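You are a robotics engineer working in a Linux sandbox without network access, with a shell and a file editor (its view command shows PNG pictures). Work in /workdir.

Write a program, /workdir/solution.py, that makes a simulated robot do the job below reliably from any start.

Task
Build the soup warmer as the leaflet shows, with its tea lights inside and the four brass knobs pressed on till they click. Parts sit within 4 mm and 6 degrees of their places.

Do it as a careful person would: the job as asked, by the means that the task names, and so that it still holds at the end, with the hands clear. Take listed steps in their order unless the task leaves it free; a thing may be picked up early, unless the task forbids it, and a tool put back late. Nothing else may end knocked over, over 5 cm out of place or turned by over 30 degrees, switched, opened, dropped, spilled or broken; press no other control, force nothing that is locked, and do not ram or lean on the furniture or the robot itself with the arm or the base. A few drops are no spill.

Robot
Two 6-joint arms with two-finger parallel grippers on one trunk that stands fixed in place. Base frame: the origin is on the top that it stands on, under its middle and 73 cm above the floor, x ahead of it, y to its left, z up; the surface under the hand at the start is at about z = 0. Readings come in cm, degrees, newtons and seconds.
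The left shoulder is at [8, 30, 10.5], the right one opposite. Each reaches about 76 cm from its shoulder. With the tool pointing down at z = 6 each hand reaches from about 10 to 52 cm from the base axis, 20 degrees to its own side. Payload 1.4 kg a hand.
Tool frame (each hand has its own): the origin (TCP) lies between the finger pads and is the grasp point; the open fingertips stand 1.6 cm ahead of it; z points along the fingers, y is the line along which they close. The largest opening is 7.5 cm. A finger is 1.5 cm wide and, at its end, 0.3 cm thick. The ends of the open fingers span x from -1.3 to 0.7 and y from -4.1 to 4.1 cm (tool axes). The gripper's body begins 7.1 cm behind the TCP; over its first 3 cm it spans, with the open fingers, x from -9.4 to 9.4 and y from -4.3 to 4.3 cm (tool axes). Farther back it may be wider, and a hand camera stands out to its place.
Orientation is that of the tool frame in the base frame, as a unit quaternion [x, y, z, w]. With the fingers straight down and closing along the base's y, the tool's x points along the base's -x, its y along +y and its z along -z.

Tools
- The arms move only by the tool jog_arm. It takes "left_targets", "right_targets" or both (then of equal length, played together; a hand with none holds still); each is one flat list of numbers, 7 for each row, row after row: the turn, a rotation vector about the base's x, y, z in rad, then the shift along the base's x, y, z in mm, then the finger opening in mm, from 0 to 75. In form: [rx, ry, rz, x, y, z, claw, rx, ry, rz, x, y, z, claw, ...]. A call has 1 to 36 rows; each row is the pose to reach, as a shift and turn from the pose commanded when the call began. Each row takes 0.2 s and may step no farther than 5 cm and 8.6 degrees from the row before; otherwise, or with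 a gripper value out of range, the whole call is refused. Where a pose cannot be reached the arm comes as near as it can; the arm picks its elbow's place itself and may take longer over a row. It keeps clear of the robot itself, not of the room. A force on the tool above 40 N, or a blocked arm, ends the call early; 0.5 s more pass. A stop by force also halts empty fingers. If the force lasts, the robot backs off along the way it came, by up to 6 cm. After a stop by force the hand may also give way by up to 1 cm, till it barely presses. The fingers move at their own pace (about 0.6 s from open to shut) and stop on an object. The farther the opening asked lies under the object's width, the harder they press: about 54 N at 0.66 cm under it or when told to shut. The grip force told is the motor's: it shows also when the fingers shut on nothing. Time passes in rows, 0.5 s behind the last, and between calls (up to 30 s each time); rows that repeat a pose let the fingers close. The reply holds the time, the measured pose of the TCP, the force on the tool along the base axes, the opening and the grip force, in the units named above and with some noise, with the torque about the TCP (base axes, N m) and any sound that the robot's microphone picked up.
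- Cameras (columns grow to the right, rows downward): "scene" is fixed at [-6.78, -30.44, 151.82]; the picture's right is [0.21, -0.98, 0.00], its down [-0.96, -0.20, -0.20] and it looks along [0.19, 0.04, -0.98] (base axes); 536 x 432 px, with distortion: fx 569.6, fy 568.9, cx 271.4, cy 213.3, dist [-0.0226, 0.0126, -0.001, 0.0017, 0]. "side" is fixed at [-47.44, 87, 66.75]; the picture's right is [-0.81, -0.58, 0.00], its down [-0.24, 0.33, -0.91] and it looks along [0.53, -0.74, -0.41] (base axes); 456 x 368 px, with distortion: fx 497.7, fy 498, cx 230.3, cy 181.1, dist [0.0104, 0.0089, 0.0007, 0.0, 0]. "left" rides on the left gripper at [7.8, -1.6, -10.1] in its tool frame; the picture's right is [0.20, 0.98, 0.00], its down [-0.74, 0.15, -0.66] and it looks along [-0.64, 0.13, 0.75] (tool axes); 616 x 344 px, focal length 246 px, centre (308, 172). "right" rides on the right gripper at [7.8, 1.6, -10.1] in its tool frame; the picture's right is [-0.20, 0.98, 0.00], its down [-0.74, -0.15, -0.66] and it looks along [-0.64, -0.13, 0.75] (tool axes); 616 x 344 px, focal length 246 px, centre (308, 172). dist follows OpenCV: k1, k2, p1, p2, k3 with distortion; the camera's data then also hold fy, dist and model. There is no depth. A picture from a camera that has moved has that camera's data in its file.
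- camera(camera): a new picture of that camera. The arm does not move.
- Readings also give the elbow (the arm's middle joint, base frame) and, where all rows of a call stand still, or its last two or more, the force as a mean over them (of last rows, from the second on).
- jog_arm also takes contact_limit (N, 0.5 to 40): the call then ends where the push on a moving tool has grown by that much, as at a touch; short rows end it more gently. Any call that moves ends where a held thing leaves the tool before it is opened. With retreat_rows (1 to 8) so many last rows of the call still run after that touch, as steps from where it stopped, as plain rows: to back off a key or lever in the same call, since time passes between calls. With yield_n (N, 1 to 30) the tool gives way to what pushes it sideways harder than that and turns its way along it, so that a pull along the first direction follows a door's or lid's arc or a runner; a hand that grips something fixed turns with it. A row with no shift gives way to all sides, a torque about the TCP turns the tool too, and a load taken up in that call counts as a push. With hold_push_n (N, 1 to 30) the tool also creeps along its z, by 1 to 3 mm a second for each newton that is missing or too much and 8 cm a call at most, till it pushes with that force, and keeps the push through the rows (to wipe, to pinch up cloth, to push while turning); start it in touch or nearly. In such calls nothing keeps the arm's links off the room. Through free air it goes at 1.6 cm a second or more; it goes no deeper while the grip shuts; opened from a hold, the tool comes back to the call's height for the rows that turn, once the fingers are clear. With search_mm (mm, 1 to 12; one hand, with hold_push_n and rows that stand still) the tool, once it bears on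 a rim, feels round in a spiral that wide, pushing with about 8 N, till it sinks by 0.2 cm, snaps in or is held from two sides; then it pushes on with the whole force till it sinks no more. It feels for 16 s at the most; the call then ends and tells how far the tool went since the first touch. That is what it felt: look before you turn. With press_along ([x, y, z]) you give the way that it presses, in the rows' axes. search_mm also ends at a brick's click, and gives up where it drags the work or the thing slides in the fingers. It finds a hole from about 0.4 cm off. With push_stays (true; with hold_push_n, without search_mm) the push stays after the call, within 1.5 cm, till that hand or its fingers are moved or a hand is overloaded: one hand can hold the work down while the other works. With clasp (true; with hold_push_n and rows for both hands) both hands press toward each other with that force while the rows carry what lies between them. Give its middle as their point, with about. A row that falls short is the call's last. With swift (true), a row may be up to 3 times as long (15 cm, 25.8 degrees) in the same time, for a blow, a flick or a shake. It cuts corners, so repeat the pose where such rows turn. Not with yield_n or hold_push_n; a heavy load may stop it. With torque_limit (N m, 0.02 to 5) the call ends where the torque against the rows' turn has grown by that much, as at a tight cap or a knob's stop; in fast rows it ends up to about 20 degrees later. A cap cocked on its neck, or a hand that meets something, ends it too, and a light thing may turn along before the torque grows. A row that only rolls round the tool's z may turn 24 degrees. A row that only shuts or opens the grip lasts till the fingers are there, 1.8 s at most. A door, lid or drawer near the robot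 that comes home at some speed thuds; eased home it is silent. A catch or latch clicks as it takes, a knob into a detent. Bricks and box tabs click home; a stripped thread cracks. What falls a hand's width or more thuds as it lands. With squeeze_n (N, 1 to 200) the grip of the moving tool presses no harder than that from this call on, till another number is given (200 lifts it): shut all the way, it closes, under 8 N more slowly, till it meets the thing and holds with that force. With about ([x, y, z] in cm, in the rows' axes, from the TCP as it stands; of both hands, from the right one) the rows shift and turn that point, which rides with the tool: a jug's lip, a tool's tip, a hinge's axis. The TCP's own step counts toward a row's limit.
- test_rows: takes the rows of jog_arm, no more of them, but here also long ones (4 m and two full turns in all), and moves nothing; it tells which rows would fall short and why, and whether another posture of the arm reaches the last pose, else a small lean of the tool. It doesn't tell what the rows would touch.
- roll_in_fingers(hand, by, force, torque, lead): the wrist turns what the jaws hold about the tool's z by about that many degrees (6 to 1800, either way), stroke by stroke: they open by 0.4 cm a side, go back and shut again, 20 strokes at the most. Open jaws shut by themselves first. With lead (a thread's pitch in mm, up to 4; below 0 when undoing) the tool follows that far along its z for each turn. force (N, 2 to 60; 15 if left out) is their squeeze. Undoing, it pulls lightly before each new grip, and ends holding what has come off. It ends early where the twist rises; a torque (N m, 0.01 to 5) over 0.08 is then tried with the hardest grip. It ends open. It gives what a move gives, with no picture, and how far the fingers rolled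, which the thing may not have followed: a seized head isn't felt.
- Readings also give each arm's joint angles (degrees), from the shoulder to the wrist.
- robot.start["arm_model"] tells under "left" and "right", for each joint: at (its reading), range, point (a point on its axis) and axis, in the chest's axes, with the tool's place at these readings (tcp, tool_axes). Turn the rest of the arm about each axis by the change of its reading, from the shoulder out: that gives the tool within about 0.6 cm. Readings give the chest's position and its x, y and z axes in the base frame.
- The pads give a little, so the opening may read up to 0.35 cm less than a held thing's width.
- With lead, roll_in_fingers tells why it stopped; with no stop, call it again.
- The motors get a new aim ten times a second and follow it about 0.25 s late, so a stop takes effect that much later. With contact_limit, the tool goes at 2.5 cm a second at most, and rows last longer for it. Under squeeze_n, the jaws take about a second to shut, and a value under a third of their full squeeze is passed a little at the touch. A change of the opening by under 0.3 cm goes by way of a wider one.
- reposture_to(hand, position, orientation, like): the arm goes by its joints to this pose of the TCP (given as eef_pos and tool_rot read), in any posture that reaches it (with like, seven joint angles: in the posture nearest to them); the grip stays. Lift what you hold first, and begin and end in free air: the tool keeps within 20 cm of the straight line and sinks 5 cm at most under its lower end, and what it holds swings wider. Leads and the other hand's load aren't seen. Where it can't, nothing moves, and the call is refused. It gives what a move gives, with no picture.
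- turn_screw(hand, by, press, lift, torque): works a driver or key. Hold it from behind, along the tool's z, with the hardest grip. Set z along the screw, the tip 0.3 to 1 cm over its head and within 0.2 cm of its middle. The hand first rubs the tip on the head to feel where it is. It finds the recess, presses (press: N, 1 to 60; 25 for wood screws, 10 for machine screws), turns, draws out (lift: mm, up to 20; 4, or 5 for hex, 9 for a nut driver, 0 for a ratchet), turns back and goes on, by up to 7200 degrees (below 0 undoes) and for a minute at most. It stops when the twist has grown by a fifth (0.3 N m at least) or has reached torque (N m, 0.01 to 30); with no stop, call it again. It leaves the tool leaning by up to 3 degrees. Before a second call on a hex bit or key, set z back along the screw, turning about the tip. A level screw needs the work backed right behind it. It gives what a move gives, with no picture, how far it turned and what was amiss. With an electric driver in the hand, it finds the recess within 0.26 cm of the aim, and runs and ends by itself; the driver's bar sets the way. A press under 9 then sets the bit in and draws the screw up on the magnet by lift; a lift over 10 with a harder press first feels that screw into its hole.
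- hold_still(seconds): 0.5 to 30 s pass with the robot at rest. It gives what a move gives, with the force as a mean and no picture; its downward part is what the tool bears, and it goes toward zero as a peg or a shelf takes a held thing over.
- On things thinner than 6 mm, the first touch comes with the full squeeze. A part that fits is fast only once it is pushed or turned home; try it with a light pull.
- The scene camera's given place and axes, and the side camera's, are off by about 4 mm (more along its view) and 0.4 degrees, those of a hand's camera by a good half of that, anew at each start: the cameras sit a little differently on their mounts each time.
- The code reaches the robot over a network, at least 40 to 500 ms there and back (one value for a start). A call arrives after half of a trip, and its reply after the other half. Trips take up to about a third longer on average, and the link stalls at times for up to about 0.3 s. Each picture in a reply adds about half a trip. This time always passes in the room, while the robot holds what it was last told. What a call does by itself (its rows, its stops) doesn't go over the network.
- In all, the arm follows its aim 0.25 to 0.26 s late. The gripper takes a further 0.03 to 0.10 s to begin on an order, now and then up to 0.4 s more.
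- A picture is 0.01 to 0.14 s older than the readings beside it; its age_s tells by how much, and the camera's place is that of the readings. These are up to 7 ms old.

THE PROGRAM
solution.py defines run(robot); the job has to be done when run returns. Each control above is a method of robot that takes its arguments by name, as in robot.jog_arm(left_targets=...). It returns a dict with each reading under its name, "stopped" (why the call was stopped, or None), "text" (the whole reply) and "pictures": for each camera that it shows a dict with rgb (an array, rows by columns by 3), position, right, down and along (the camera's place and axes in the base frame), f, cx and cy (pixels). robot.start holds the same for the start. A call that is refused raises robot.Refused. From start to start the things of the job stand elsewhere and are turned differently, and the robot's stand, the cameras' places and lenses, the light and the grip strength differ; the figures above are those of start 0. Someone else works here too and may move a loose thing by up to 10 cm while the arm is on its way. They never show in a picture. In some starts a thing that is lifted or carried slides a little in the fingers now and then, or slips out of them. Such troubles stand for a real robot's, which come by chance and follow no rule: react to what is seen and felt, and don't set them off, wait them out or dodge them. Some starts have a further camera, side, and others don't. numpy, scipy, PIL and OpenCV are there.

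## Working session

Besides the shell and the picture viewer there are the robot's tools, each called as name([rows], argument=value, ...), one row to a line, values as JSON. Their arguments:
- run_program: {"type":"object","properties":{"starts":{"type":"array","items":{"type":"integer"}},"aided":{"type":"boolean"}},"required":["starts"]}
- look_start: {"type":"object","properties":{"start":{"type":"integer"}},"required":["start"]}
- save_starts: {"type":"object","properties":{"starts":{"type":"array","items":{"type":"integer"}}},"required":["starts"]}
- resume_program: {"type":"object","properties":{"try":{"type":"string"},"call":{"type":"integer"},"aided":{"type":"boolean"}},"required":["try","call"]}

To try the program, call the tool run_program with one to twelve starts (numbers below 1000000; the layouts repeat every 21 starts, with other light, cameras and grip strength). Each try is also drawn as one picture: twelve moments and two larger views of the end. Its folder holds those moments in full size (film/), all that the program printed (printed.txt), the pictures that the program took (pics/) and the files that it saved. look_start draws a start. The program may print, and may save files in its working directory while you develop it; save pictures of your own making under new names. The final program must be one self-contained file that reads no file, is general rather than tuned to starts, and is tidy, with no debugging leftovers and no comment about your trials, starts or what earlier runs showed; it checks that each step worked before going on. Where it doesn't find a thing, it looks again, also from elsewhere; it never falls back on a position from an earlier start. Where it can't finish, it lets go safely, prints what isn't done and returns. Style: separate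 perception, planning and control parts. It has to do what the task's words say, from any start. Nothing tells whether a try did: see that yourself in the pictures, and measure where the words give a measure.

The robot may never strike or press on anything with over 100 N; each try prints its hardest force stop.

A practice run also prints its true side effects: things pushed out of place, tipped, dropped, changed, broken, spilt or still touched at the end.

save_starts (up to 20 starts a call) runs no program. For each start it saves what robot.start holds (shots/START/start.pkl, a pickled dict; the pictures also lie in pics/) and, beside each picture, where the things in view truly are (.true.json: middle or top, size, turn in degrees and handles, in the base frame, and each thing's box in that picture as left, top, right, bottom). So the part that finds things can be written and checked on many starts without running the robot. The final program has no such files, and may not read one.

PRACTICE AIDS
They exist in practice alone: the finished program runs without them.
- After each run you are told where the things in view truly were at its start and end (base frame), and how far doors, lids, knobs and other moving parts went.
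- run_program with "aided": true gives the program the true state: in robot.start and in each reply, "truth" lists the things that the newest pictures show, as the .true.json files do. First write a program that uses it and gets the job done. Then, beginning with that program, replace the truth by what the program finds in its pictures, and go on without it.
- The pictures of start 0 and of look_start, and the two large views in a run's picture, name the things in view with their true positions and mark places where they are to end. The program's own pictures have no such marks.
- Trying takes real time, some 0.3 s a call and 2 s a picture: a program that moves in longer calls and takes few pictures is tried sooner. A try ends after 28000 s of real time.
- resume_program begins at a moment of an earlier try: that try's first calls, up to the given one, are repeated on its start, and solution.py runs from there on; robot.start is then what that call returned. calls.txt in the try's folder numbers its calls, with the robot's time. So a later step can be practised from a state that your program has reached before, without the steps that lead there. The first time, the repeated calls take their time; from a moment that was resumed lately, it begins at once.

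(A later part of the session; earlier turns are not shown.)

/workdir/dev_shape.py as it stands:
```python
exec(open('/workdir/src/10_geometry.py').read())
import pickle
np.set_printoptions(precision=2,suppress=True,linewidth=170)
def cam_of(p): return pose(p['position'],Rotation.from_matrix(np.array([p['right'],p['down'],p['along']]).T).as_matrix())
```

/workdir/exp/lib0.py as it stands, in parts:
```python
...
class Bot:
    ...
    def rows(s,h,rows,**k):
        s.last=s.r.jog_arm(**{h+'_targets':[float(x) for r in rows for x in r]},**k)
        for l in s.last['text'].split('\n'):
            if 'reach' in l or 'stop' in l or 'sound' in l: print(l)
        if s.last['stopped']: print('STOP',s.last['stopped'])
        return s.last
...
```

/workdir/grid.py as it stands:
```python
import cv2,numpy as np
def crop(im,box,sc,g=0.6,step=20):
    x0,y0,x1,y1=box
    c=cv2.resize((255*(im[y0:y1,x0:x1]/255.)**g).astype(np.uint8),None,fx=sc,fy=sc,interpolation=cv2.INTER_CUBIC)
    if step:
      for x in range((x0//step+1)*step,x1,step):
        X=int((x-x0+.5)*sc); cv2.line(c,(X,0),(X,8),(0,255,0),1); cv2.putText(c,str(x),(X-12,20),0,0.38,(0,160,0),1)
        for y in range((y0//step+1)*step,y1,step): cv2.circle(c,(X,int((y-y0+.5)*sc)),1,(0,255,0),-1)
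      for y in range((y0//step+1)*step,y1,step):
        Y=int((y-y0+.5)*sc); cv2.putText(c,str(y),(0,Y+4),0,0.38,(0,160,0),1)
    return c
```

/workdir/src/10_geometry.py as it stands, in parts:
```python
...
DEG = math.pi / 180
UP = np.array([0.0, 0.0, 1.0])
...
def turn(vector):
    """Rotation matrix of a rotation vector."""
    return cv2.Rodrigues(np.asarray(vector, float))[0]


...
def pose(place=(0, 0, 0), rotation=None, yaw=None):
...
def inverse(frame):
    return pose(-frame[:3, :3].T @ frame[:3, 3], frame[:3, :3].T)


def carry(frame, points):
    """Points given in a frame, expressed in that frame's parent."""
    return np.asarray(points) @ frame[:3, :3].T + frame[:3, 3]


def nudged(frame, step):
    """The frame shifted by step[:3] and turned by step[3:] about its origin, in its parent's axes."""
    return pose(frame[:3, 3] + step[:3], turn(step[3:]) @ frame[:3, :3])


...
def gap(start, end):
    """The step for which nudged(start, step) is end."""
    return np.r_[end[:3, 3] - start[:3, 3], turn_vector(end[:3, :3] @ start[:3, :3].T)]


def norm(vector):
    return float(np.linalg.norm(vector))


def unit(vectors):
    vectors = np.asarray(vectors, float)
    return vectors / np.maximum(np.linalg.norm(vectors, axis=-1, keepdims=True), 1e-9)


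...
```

View /workdir/v/a.png

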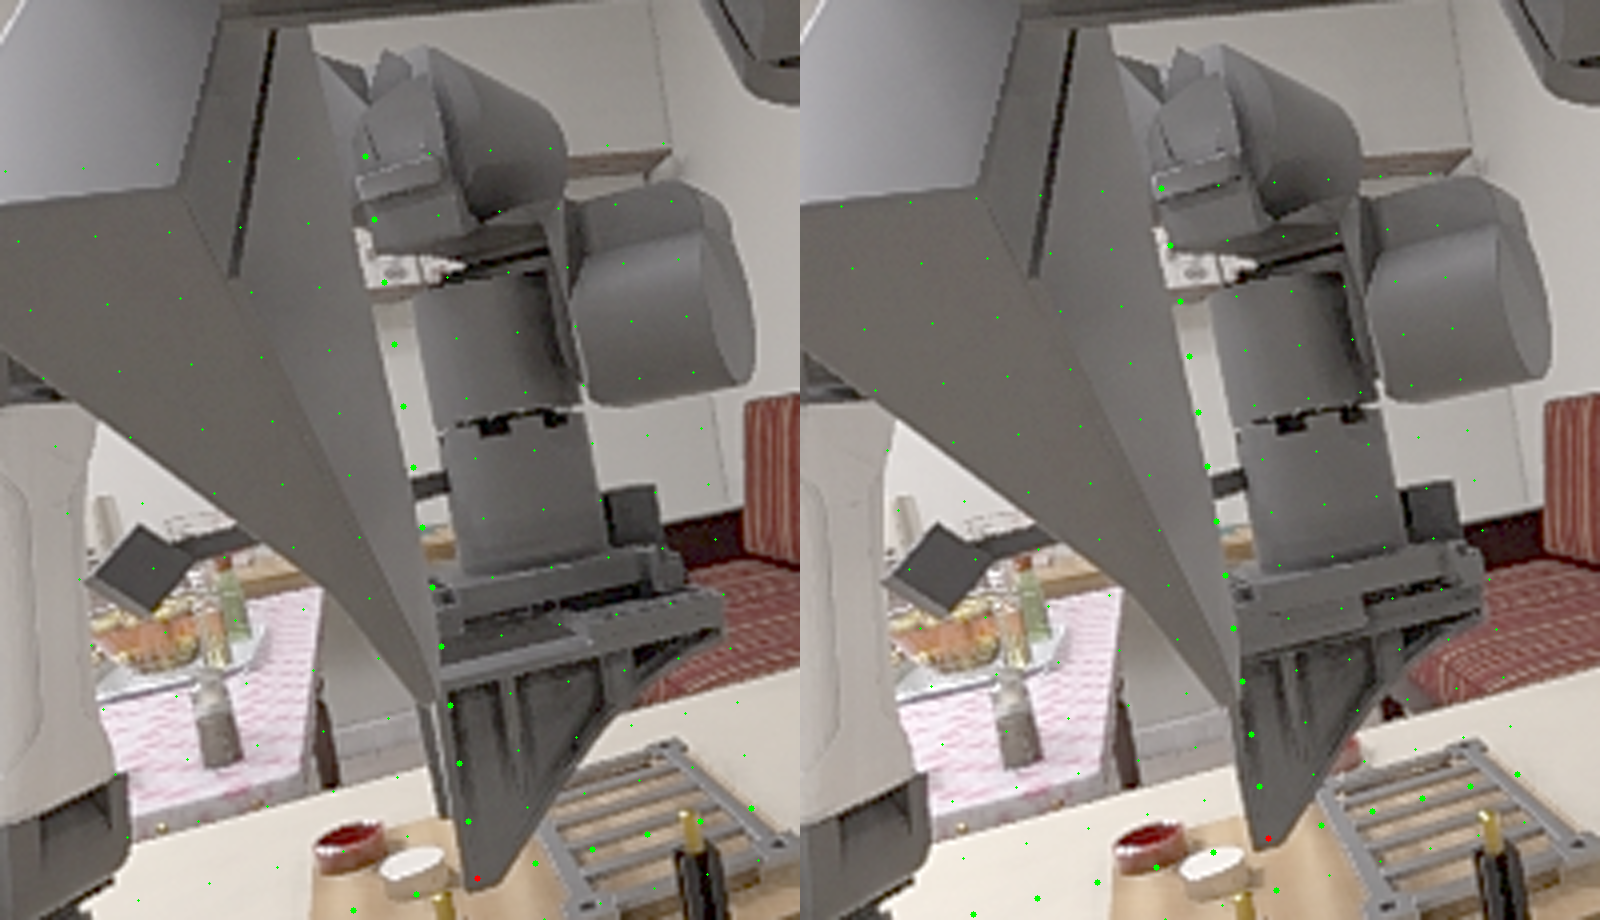

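```bash
cd /workdir; cat > src/20_shapes.py <<'E'

class Shape:
    """A rigid thing made of boxes (low, high, look) and upright drums (x, y, radius, low, high, look).

    The look names the colour cue by which a solid stands out from what lies behind it.
    """

    def __init__(self, boxes=(), drums=(), rims=(), spacing=0.4):
        self.boxes = [(np.minimum(a, b).astype(float), np.maximum(a, b).astype(float), look) for a, b, look in boxes]
        self.drums, self.rims, self.spacing = list(drums), list(rims), spacing
        self.lows = np.array([box[0] for box in self.boxes]).reshape(-1, 3)
        self.highs = np.array([box[1] for box in self.boxes]).reshape(-1, 3)
        self.looks = np.array([solid[-1] for solid in self.boxes + self.drums])
        parts = [edge for box in self.boxes for edge in self._box_edges(*box)]
        for x, y, radius, low, high, look in self.drums:
            parts += [self._circle(x, y, radius, z, side * UP, look) for z, side in ((low, -1), (high, 1))]
        self.corners = [np.concatenate(column) for column in zip(*parts)]

    def _spread(self, low, high):
        count = max(2, round((high - low) / self.spacing))
        return low + (np.arange(count) + 0.5) * (high - low) / count

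    def _box_edges(self, low, high, look):
        for along, a, b in ((0, 1, 2), (1, 2, 0), (2, 0, 1)):
            steps = self._spread(low[along], high[along])
            for side_a, side_b in itertools.product((-1, 1), repeat=2):
                points, tangents, face_a, face_b = np.zeros((4, len(steps), 3))
                points[:, along], tangents[:, along] = steps, 1
                points[:, a], face_a[:, a] = (high if side_a > 0 else low)[a], side_a
                points[:, b], face_b[:, b] = (high if side_b > 0 else low)[b], side_b
                yield points, tangents, face_a, face_b, np.full(len(steps), look, "U8")

    def _circle(self, x, y, radius, z, face, look):
        count = max(16, round(2 * math.pi * radius / self.spacing))
        angles = np.arange(count) * 2 * math.pi / count
        radial = np.c_[np.cos(angles), np.sin(angles), np.zeros(count)]
        return (radial * radius + (x, y, z), np.cross(UP, radial), radial, np.tile(face, (count, 1)),
                np.full(count, look, "U8"))

    def spans(self, eye, rays):
        """For each ray and solid, where along the ray it enters and leaves (enters > leaves on a miss)."""
        rays = np.where(np.abs(rays) < 1e-9, 1e-9, rays)
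        a, b = ((ends[None] - eye) / rays[:, None] for ends in (self.lows, self.highs))
        enters, leaves = [np.minimum(a, b).max(2)], [np.maximum(a, b).min(2)]
        flat = (rays[:, :2] ** 2).sum(1)
        for x, y, radius, low, high, _ in self.drums:
            offset = np.array([x, y]) - eye[:2]
            middle = rays[:, :2] @ offset / flat
            square = middle ** 2 - (offset @ offset - radius ** 2) / flat
            half = np.where(square > 0, np.sqrt(np.abs(square)), -1e9)
            a, b = (low - eye[2]) / rays[:, 2], (high - eye[2]) / rays[:, 2]
            enters.append(np.maximum(middle - half, np.minimum(a, b))[:, None])
            leaves.append(np.minimum(middle + half, np.maximum(a, b))[:, None])
        return np.hstack(enters), np.hstack(leaves)

    def hides(self, eye, points, slack=0.08):
        """Which points cannot be seen from eye because of this shape."""
        rays = points - eye
        enters, leaves = self.spans(eye, rays)
        limit = 1 - slack / np.linalg.norm(rays, axis=1, keepdims=True)
        return ((enters < leaves) & (leaves > 0) & (enters < limit)).any(1)

    def outline(self, eye, pixel_angle):
        """Points on the edges seen from eye, with their tangents, outward directions and looks."""
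        points, tangents, face_a, face_b, looks = self.corners
        keep = (((eye - points) * face_a).sum(1) > 0) != (((eye - points) * face_b).sum(1) > 0)
        parts = [(points[keep], tangents[keep], (face_a + face_b)[keep], looks[keep])]
        for x, y, radius, low, high, look in self.drums:
            distance = math.hypot(eye[0] - x, eye[1] - y)
            for side in (-1, 1) if distance > 1.5 * radius else ():
                angle = math.atan2(eye[1] - y, eye[0] - x) + side * math.acos(radius / distance)
                radial = np.array([math.cos(angle), math.sin(angle), 0])
                heights = np.linspace(low, high, max(7, round((high - low) / self.spacing)))[1:-1, None]
                parts.append((radial * radius + (x, y, 0) + heights * UP, np.tile(UP, (len(heights), 1)),
                              np.tile(radial, (len(heights), 1)), np.full(len(heights), look, "U8")))
        points, tangents, outward, looks = (np.concatenate(column) for column in zip(*parts))
        across = unit(np.cross(tangents, points - eye))
        across *= np.sign((across * outward).sum(1, keepdims=True))
        beside = points + across * 2 * pixel_angle * np.linalg.norm(points - eye, axis=1, keepdims=True)
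        enters, leaves = self.spans(eye, beside - eye)
        alike = (looks[:, None] == self.looks[None]) | (enters < 0.98)
        keep = ~((enters < leaves) & (leaves > 0) & alike).any(1) & ~self.hides(eye, points)
        parts = [(points[keep], tangents[keep], across[keep], looks[keep])]
        for x, y, radius, z, side, look in self.rims:
            points, tangents, radial, _, looks = self._circle(x, y, radius, z, side * UP, look)
            keep = np.full(len(points), (eye[2] - z) * side > 0)
            parts.append((points[keep], tangents[keep], radial[keep], looks[keep]))
        return [np.concatenate(column) for column in zip(*parts)]

E
cat > dev_fit.py <<'E'
exec(open('/workdir/dev_shape.py').read())
exec(open('/workdir/src/20_shapes.py').read())
from grid import crop
from scipy.optimize import least_squares
MOUNT={'left':pose([7.81,-1.62,-9.98],turn(np.radians([-34.39,-27.98,74.65]))),'right':pose([7.81,1.62,-10.14],turn(np.radians([-29.5,-36.28,96.78])))}
def proj(P): return np.c_[P[:,0]/P[:,2]*246.1+308,P[:,1]/P[:,2]*246.1+172]
def cues(rgb):
    f=cv2.GaussianBlur(rgb.astype(np.float32),(0,0),0.6)
    r,g,b=f[...,0],f[...,1],f[...,2]; s=r+g+b+30
    return f,{'dark':-np.log(f.max(2)+15)/2,'brass':3*(g-b)/s,'red':2*(r-g)/s,'white':np.log(f.min(2)+15),'grey':-4*(r-b)/s}
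def samp(im,xy): return cv2.remap(im,xy[...,0].astype(np.float32),xy[...,1].astype(np.float32),cv2.INTER_CUBIC,borderMode=cv2.BORDER_REPLICATE)
def fmask(h):
    m=np.zeros((344,616),np.uint8)
    poly=np.array([(237,117),(241,122),(207,294),(305,300),(318,272),(358,274),(366,150),(377,141),(406,178),(465,245),(501,308),(450,344),(120,344),(128,315),(86,243),(106,219),(204,149)])
    if h=='right': poly[:,0]=616-poly[:,0]; poly[:,1]+=3
    cv2.fillPoly(m,[poly],1); return cv2.dilate(m,np.ones((7,7)))
def measure(f,cu,mask,M,shape,reach):
    eye=inverse(M)[:3,3]; P,Tn,O,K=shape.outline(eye,1/246)
    C=carry(M,P); ok=C[:,2]>2; P,Tn,O,K,C=P[ok],Tn[ok],O[ok],K[ok],C[ok]
    u=proj(C); t=unit(proj(carry(M,P+.01*Tn))-u); n=np.c_[-t[:,1],t[:,0]]; n*=np.sign(((proj(carry(M,P+.01*O))-u)*n).sum(1))[:,None]
    ok=(u[:,0]>3)&(u[:,0]<612)&(u[:,1]>3)&(u[:,1]<340); ok[ok]=mask[u[ok,1].astype(int),u[ok,0].astype(int)]==0
    P,K,u,n=P[ok],K[ok],u[ok],n[ok]
    if len(P)==0: return P,u,n,np.zeros(0),np.zeros(0,bool)
    s=np.arange(-reach-2,reach+2.01,.5); xy=u[:,None]+s[None,:,None]*n[:,None]
    c=samp(f,xy); g=np.linalg.norm(c[:,5:-3]-c[:,3:-5],axis=2); q=np.zeros(c.shape[:2])
    for k in set(K): q[K==k]=samp(cu[k],xy[K==k])
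    d=q[:,1:-7]-q[:,7:-1]
    sc=np.clip(d/0.25,0,1)*np.sqrt(g); sc[:,1:-1]*=(g[:,1:-1]>=g[:,2:])&(g[:,1:-1]>=g[:,:-2]); sc[:,[0,-1]]=0
    i=np.clip(sc.argmax(1),1,g.shape[1]-2); r=np.arange(len(i)); a,b,cc=g[r,i-1],g[r,i],g[r,i+1]
    off=s[4:-4][i]+.5*np.clip((a-cc)/(2*(a-2*b+cc)-1e-6),-.5,.5)
    return P,u,n,off,(d[r,i]>0.12)&(sc[r,i]>0)
def fit(f,cu,mask,M,shape,reaches=(20,12,8,5,3,2,2)):
    M0=M
    for reach in reaches:
        P,u,n,off,ok=measure(f,cu,mask,M,shape,reach); P,n,tg=P[ok],n[ok],(u+n*off[:,None])[ok]
        def res(x):
            Mx=pose(x[:3],turn(x[3:]))@M
            return np.r_[((proj(carry(Mx,P))-tg)*n).sum(1),gap(M0,Mx)/np.r_[3,3,3,.2,.2,.2]]
        x=least_squares(res,np.zeros(6),loss='cauchy',f_scale=max(.4,reach/5)).x; M=pose(x[:3],turn(x[3:]))@M
    r=res(x)[:-6]
    return M,ok.mean(),np.median(np.abs(r))
def overlay(rgb,M,shape,box=(0,0,616,344),sc=2,g=.6,cr=None):
    if cr is None: cr=crop(rgb[:,:,::-1],box,sc,g,0)
    P=shape.outline(inverse(M)[:3,3],1/246)[0]; C=carry(M,P); C=C[C[:,2]>1]
    for u,v in proj(C): cv2.circle(cr,(int((u-box[0]+.5)*sc),int((v-box[1]+.5)*sc)),1,(0,255,0),-1)
    return cr
E
cat > dev_base.py <<'E'
exec(open('/workdir/dev_fit.py').read())
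d=dict(px=10.,py=5.5,lx=11.5,ly=7.,z0=.3,z1=1.1,top=7.8,out=.8,inn=1.0,gw=.37,pr=.4,pz=9.6)
def base(d):
    B=[((-d['lx'],-d['ly'],d['z0']),(d['lx'],d['ly'],d['z1']),'dark')]; Dr=[]
    for sx,sy in itertools.product((-1,1),repeat=2):
        def bx(a0,a1,b0,b1): B.append(((sx*(d['px']+a0),sy*(d['py']+b0),d['z1']),(sx*(d['px']+a1),sy*(d['py']+b1),d['top']),'dark'))
        o,i,g=d['out'],d['inn'],d['gw']
        bx(-.4,o,-.4,o); bx(-i,-.4,g,o); bx(-i,-.4,-o,-g); bx(g,o,-i,-.4); bx(-o,-g,-i,-.4)
        Dr.append((sx*d['px'],sy*d['py'],d['pr'],d['top'],d['pz'],'brass'))
    return Shape(B,Dr,spacing=.3)
L=pickle.load(open('runs/006_start2/log.pkl','rb'))
T=pose([32.3,2.2,0],yaw=-87*DEG); V=[]
for l in L[:11]+[L[17],L[24],L[26],L[30],L[32]]:
    if l['left_grip_width']<7 or 'left' not in l['pictures']: continue
    p=l['pictures']['left']; f,cu=cues(p['rgb']); M=inverse(cam_of(p))@T
    M,a,b=fit(f,cu,fmask('left'),M,base(d)); V.append([f,cu,M,p,l]); print(round(a,2),round(b,2),end='; ')
keys=['px','py','z0','z1','top','out','inn','pr','pz']
for it in range(4):
    S=base(d); rows=[];rhs=[]
    for k,v in enumerate(V):
        f,cu,M=v[:3]; P,u,n,off,ok=measure(f,cu,fmask('left'),M,S,3 if it<2 else 2); P,u,n,off=P[ok],u[ok],n[ok],off[ok]
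        J=np.zeros((len(P),len(keys)+6*len(V)))
        from scipy.spatial import cKDTree
        eye=inverse(M)[:3,3]
        allP=lambda S_: np.vstack([S_.corners[0],S_.outline(eye,1/246)[0]])
        for j,kk in enumerate(keys):
            d2=dict(d); d2[kk]+=.002; Q=allP(base(d2)); dist,i=cKDTree(Q).query(P); P2=np.where(dist[:,None]<.01,Q[i],P)
            J[:,j]=((proj(carry(M,P2))-u)*n).sum(1)/.002
        for j in range(6):
            x=np.zeros(6);x[j]=1e-4; J[:,len(keys)+6*k+j]=((proj(carry(pose(x[:3],turn(x[3:]))@M,P))-u)*n).sum(1)/1e-4
        rows.append(J);rhs.append(off)
    J=np.vstack(rows);r=np.concatenate(rhs); x=np.zeros(J.shape[1])
    for _ in range(8):
        w=1/(1+((r-J@x)/.4)**2); x=np.linalg.solve(J.T@(J*w[:,None])+np.eye(len(x))*1,J.T@(w*r))
    for j,kk in enumerate(keys): d[kk]+=x[j]
    for k,v in enumerate(V): y=x[len(keys)+6*k:][:6]; v[2]=pose(y[:3],turn(y[3:]))@v[2]
    print({k:round(float(v),3) for k,v in d.items()},np.median(abs(r-J@x)))
for f,cu,M,p,l in V:
    true=T@inverse(M)@inverse(MOUNT['left']); read=cam_of(p)@inverse(MOUNT['left']); g=gap(read,true)
    print(np.delete(l['left_joint angles'],2),g[:3],g[3:]/DEG)
pickle.dump((d,[v[2:] for v in V]),open('v/basefit.pkl','wb'))
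S=base(d)
cv2.imwrite('v/a.png',np.vstack([np.hstack([overlay(V[i][3]['rgb'],V[i][2],S,(100,0,600,260),1.8) for i in r]) for r in ((1,2),(3,7),(9,11))]))
E
time python3 dev_base.py
```

```text
0.81 0.2; 0.77 0.12; 0.74 0.25; 0.8 0.26; 0.87 0.15; 0.89 0.2; 0.86 0.14; 0.84 0.27; 0.89 0.28; 0.77 0.29; 0.77 0.34; 0.74 0.34; 0.83 0.28; 0.8 0.24; {'px': 10.06, 'py': 5.534, 'lx': 11.5, 'ly': 7.0, 'z0': 0.296, 'z1': 1.296, 'top': 7.667, 'out': 0.867, 'inn': 0.862, 'gw': 0.37, 'pr': 0.392, 'pz': 9.411} 0.18236358088969262
{'px': 10.074, 'py': 5.547, 'lx': 11.5, 'ly': 7.0, 'z0': 0.446, 'z1': 1.414, 'top': 7.608, 'out': 0.873, 'inn': 0.863, 'gw': 0.37, 'pr': 0.392, 'pz': 9.337} 0.15867794884789144
{'px': 10.062, 'py': 5.538, 'lx': 11.5, 'ly': 7.0, 'z0': 0.555, 'z1': 1.412, 'top': 7.607, 'out': 0.873, 'inn': 0.862, 'gw': 0.37, 'pr': 0.393, 'pz': 9.334} 0.13713777811419725
{'px': 10.061, 'py': 5.538, 'lx': 11.5, 'ly': 7.0, 'z0': 0.563, 'z1': 1.411, 'top': 7.608, 'out': 0.874, 'inn': 0.862, 'gw': 0.37, 'pr': 0.395, 'pz': 9.333} 0.13112384016314366
[46.6 25.2 74.8 79.5 90.4 46.6] [-0.09 -0.17 -0.2 ] [-1.43  0.47  2.5 ]
[42.1 35.  60.  85.3 90.2 42. ] [-0.02 -0.13 -0.16] [-1.98  0.16  2.44]
[40.1 39.  54.1 87.3 89.4 40.3] [-0.1  -0.19 -0.22] [-1.7   0.16  2.26]
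[ 45.6  22.2  77.   81.4  90.6 -44.3] [-0.47 -0.23 -0.33] [-1.73  0.57  2.67]
[ 52.5  36.3  55.3  87.4  90.3 -37.8] [-0.32 -0.3  -0.34] [-1.4   0.65  2.49]
[ 52.2  37.7  53.4  87.8  90.2 -35.1] [-0.49 -0.33 -0.37] [-1.44  0.63  2.18]
[ 61.3  36.8  57.1  86.4  90.3 -28.4] [-0.43 -0.34 -0.55] [-1.15  0.99  2.49]
[ 47.6   7.5  98.   74.8  90.3 -42.4] [-0.67 -0.38 -0.31] [-1.67  0.47  2.28]
[37.4  7.4 96.9 75.  89.9 16.9] [-0.33 -0.31 -0.09] [-1.87  0.17  2.3 ]
[ 42.8  -6.7 111.2  60.8 103.1  41.5] [-0.45 -0.19  0.01] [-2.18  0.5   1.8 ]
[ 62.5 -19.2 122.2  61.7 116.4  59. ] [-0.73 -0.25 -0.13] [-1.97  1.26  1.66]
[ 73.3 -17.2 144.8  18.8 103.   19.5] [-0.68 -0.18 -0.2 ] [-1.2   1.49  0.53]
[ 49.3  14.5  85.1  80.8  90.1 -40.8] [-0.6  -0.35 -0.33] [-1.73  0.49  2.49]
[38.6 14.6 84.7 81.  90.1 38.1] [-0.23 -0.25 -0.03] [-1.65  0.27  2.36]
real	0m22.303s
user	0m21.970s
sys	0m0.578s
```

View /workdir/v/a.png

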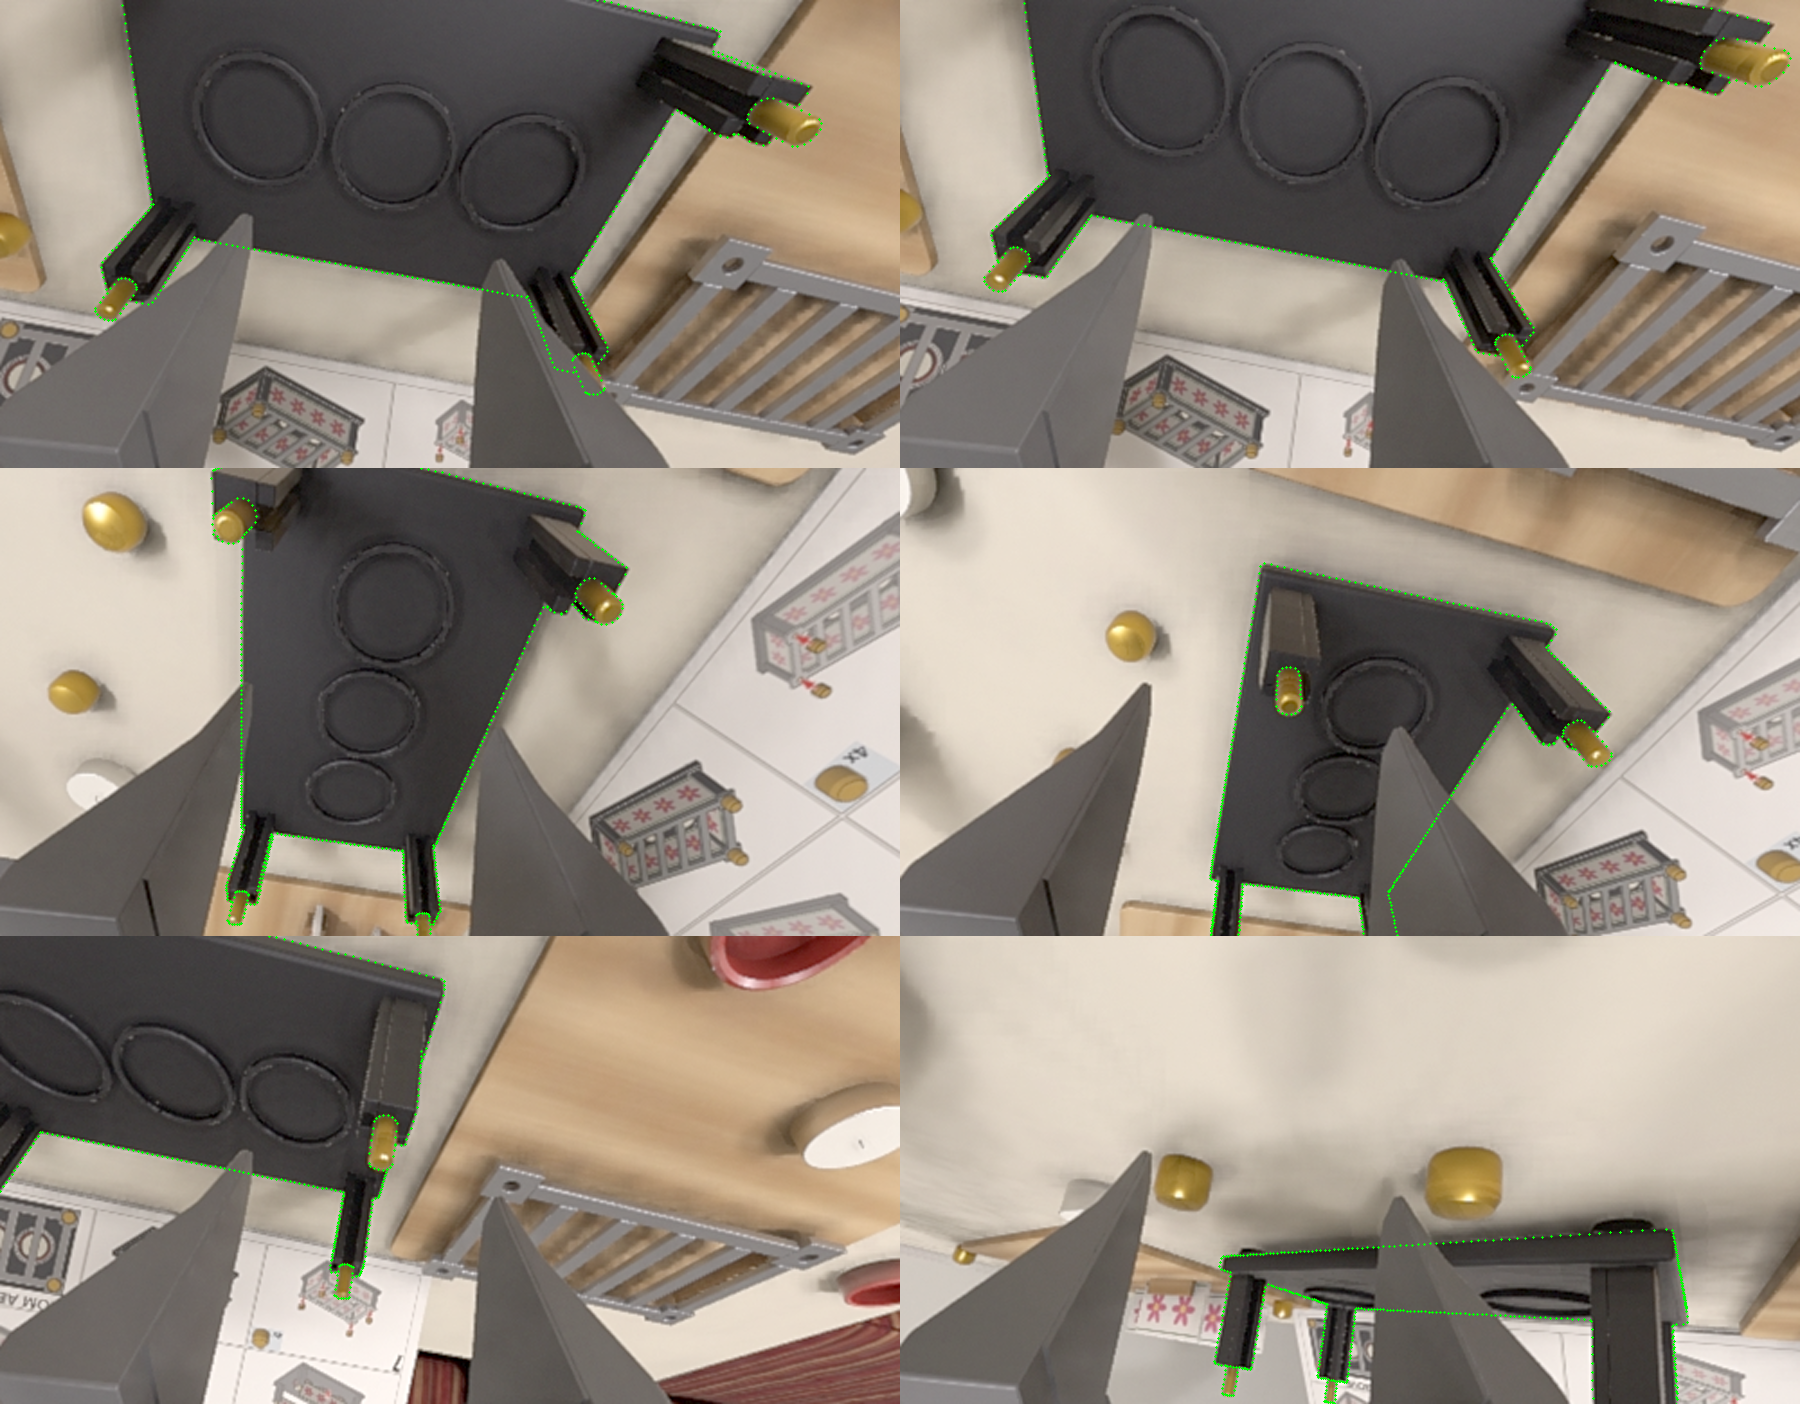

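```bash
cd /workdir; sed -i "s/^d=dict.*/d=dict(px=10.,py=5.5,lx=11.45,ly=6.95,z0=.7,z1=1.55,top=7.8,out=.86,inn=.86,gw=.37,pr=.39,pz=9.5)/; s/^keys=.*/keys=['lx','ly','z0','z1','out','inn','pr','pz','py']/" dev_base.py; python3 dev_base.py | sed -n 4p
cat > dev_grate.py <<'E'
exec(open('/workdir/dev_fit.py').read())
d,V=pickle.load(open('v/basefit.pkl','rb'))
def rect(rgb,M,x0,x1,y0,y1,z,res,g=.5,step=1):
    xs=np.arange(x0,x1,1/res); ys=np.arange(y0,y1,1/res); X,Y=np.meshgrid(xs,ys)
    u=proj(carry(M,np.c_[X.ravel(),Y.ravel(),np.full(X.size,z)])).reshape(*X.shape,2).astype(np.float32)
    im=cv2.remap(rgb[:,:,::-1],u[...,0],u[...,1],cv2.INTER_CUBIC); im=(255*(im/255.)**g).astype(np.uint8)
    for x in np.arange(np.ceil(x0/step)*step,x1,step):
        cv2.putText(im,f'{x:g}',(int((x-x0)*res)-4,12),0,.35,(0,255,0))
        for y in np.arange(np.ceil(y0/step)*step,y1,step): cv2.circle(im,(int(round((x-x0)*res)),int(round((y-y0)*res))),1,(0,255,0),-1)
    for y in np.arange(np.ceil(y0/step)*step,y1,step): cv2.putText(im,f'{y:g}',(0,int((y-y0)*res)+4),0,.35,(0,255,0))
    return im
a=rect(V[2][1]['rgb'],V[2][0],-9.6,9.6,-3.6,3.6,1.9,70,.45)
b=np.hstack([rect(V[i][1]['rgb'],V[i][0],x-1.6,x+1.6,y-1.6,y+1.6,7.8,140,.4,.5) for i,x,y in ((2,-10,-5.5),(3,-10,-5.5),(3,-10,5.5))])
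def grate(h=1.3,w=.5,bw=.5):
    B=[((sx*10-h,sy*5.5-h,-.3),(sx*10+h,sy*5.5+h,.3),'grey') for sx in (-1,1) for sy in (-1,1)]
    B+=[((-8.7,sy*5.5-w,-.3),(8.7,sy*5.5+w,.3),'grey') for sy in (-1,1)]+[((x-w,-4.2,-.3),(x+w,4.2,.3),'grey') for x in (-10,10)]+[((x-bw,-5,-.3),(x+bw,5,.3),'grey') for x in (-6,-2,2,6)]
    return Shape(B,spacing=.3)
L=pickle.load(open('runs/006_start2/log.pkl','rb')); T=pose([39,30.5,2.4],yaw=-90*DEG); G=[]
for l in L[11:15]:
    p=l['pictures']['left']; f,cu=cues(p['rgb']); C=cam_of(p)@inverse(MOUNT['left']); C=nudged(C,np.r_[0,0,0,-1.7*DEG,0,2.3*DEG])@MOUNT['left']
    M,x,y=fit(f,cu,fmask('left'),inverse(C)@T,grate(1.3,.65,.55),(10,8,5,3,2,2)); print(x,y); G.append((M,p))
    true=T@inverse(M)@inverse(MOUNT['left']); read=cam_of(p)@inverse(MOUNT['left']); g=gap(read,true); print(np.delete(l['left_joint angles'],2),g[:3],g[3:]/DEG)
c=rect(G[1][1]['rgb'],G[1][0],-12,12,-7.5,2.5,.3,56,.8)
W=min(a.shape[1],b.shape[1],c.shape[1]); cv2.imwrite('v/a.png',np.vstack([a[:,:W],b[:,:W],c[:,:W]]))
E
python3 dev_grate.py
```

```text
{'px': 10.0, 'py': 5.497, 'lx': 11.428, 'ly': 6.931, 'z0': 0.775, 'z1': 1.661, 'top': 7.8, 'out': 0.867, 'inn': 0.858, 'gw': 0.37, 'pr': 0.392, 'pz': 9.512} 0.12073024872709123
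0.9199255121042831 0.42174214753974504
[ 0.  22.5 78.7 78.7 90.1 -0.3] [0.36 0.02 0.05] [-1.61 -1.53  2.32]
0.7199124726477024 0.33220854302912706
[ -0.2  11.8 101.6  66.4  89.8   0.2] [ 0.09 -0.16  0.12] [-1.3   0.35  2.04]
0.7655172413793103 0.5927035184469939
[-6.2 18.7 92.4 68.9 90.2 53.9] [-0.62  0.38  0.06] [-3.24 -7.63  1.25]
0.7284768211920529 0.33247444318451336
[-20.5  -4.8 119.3  65.4  89.8  -0.2] [-0.03  0.34  0.31] [-2.1  -0.93  1.23]
```

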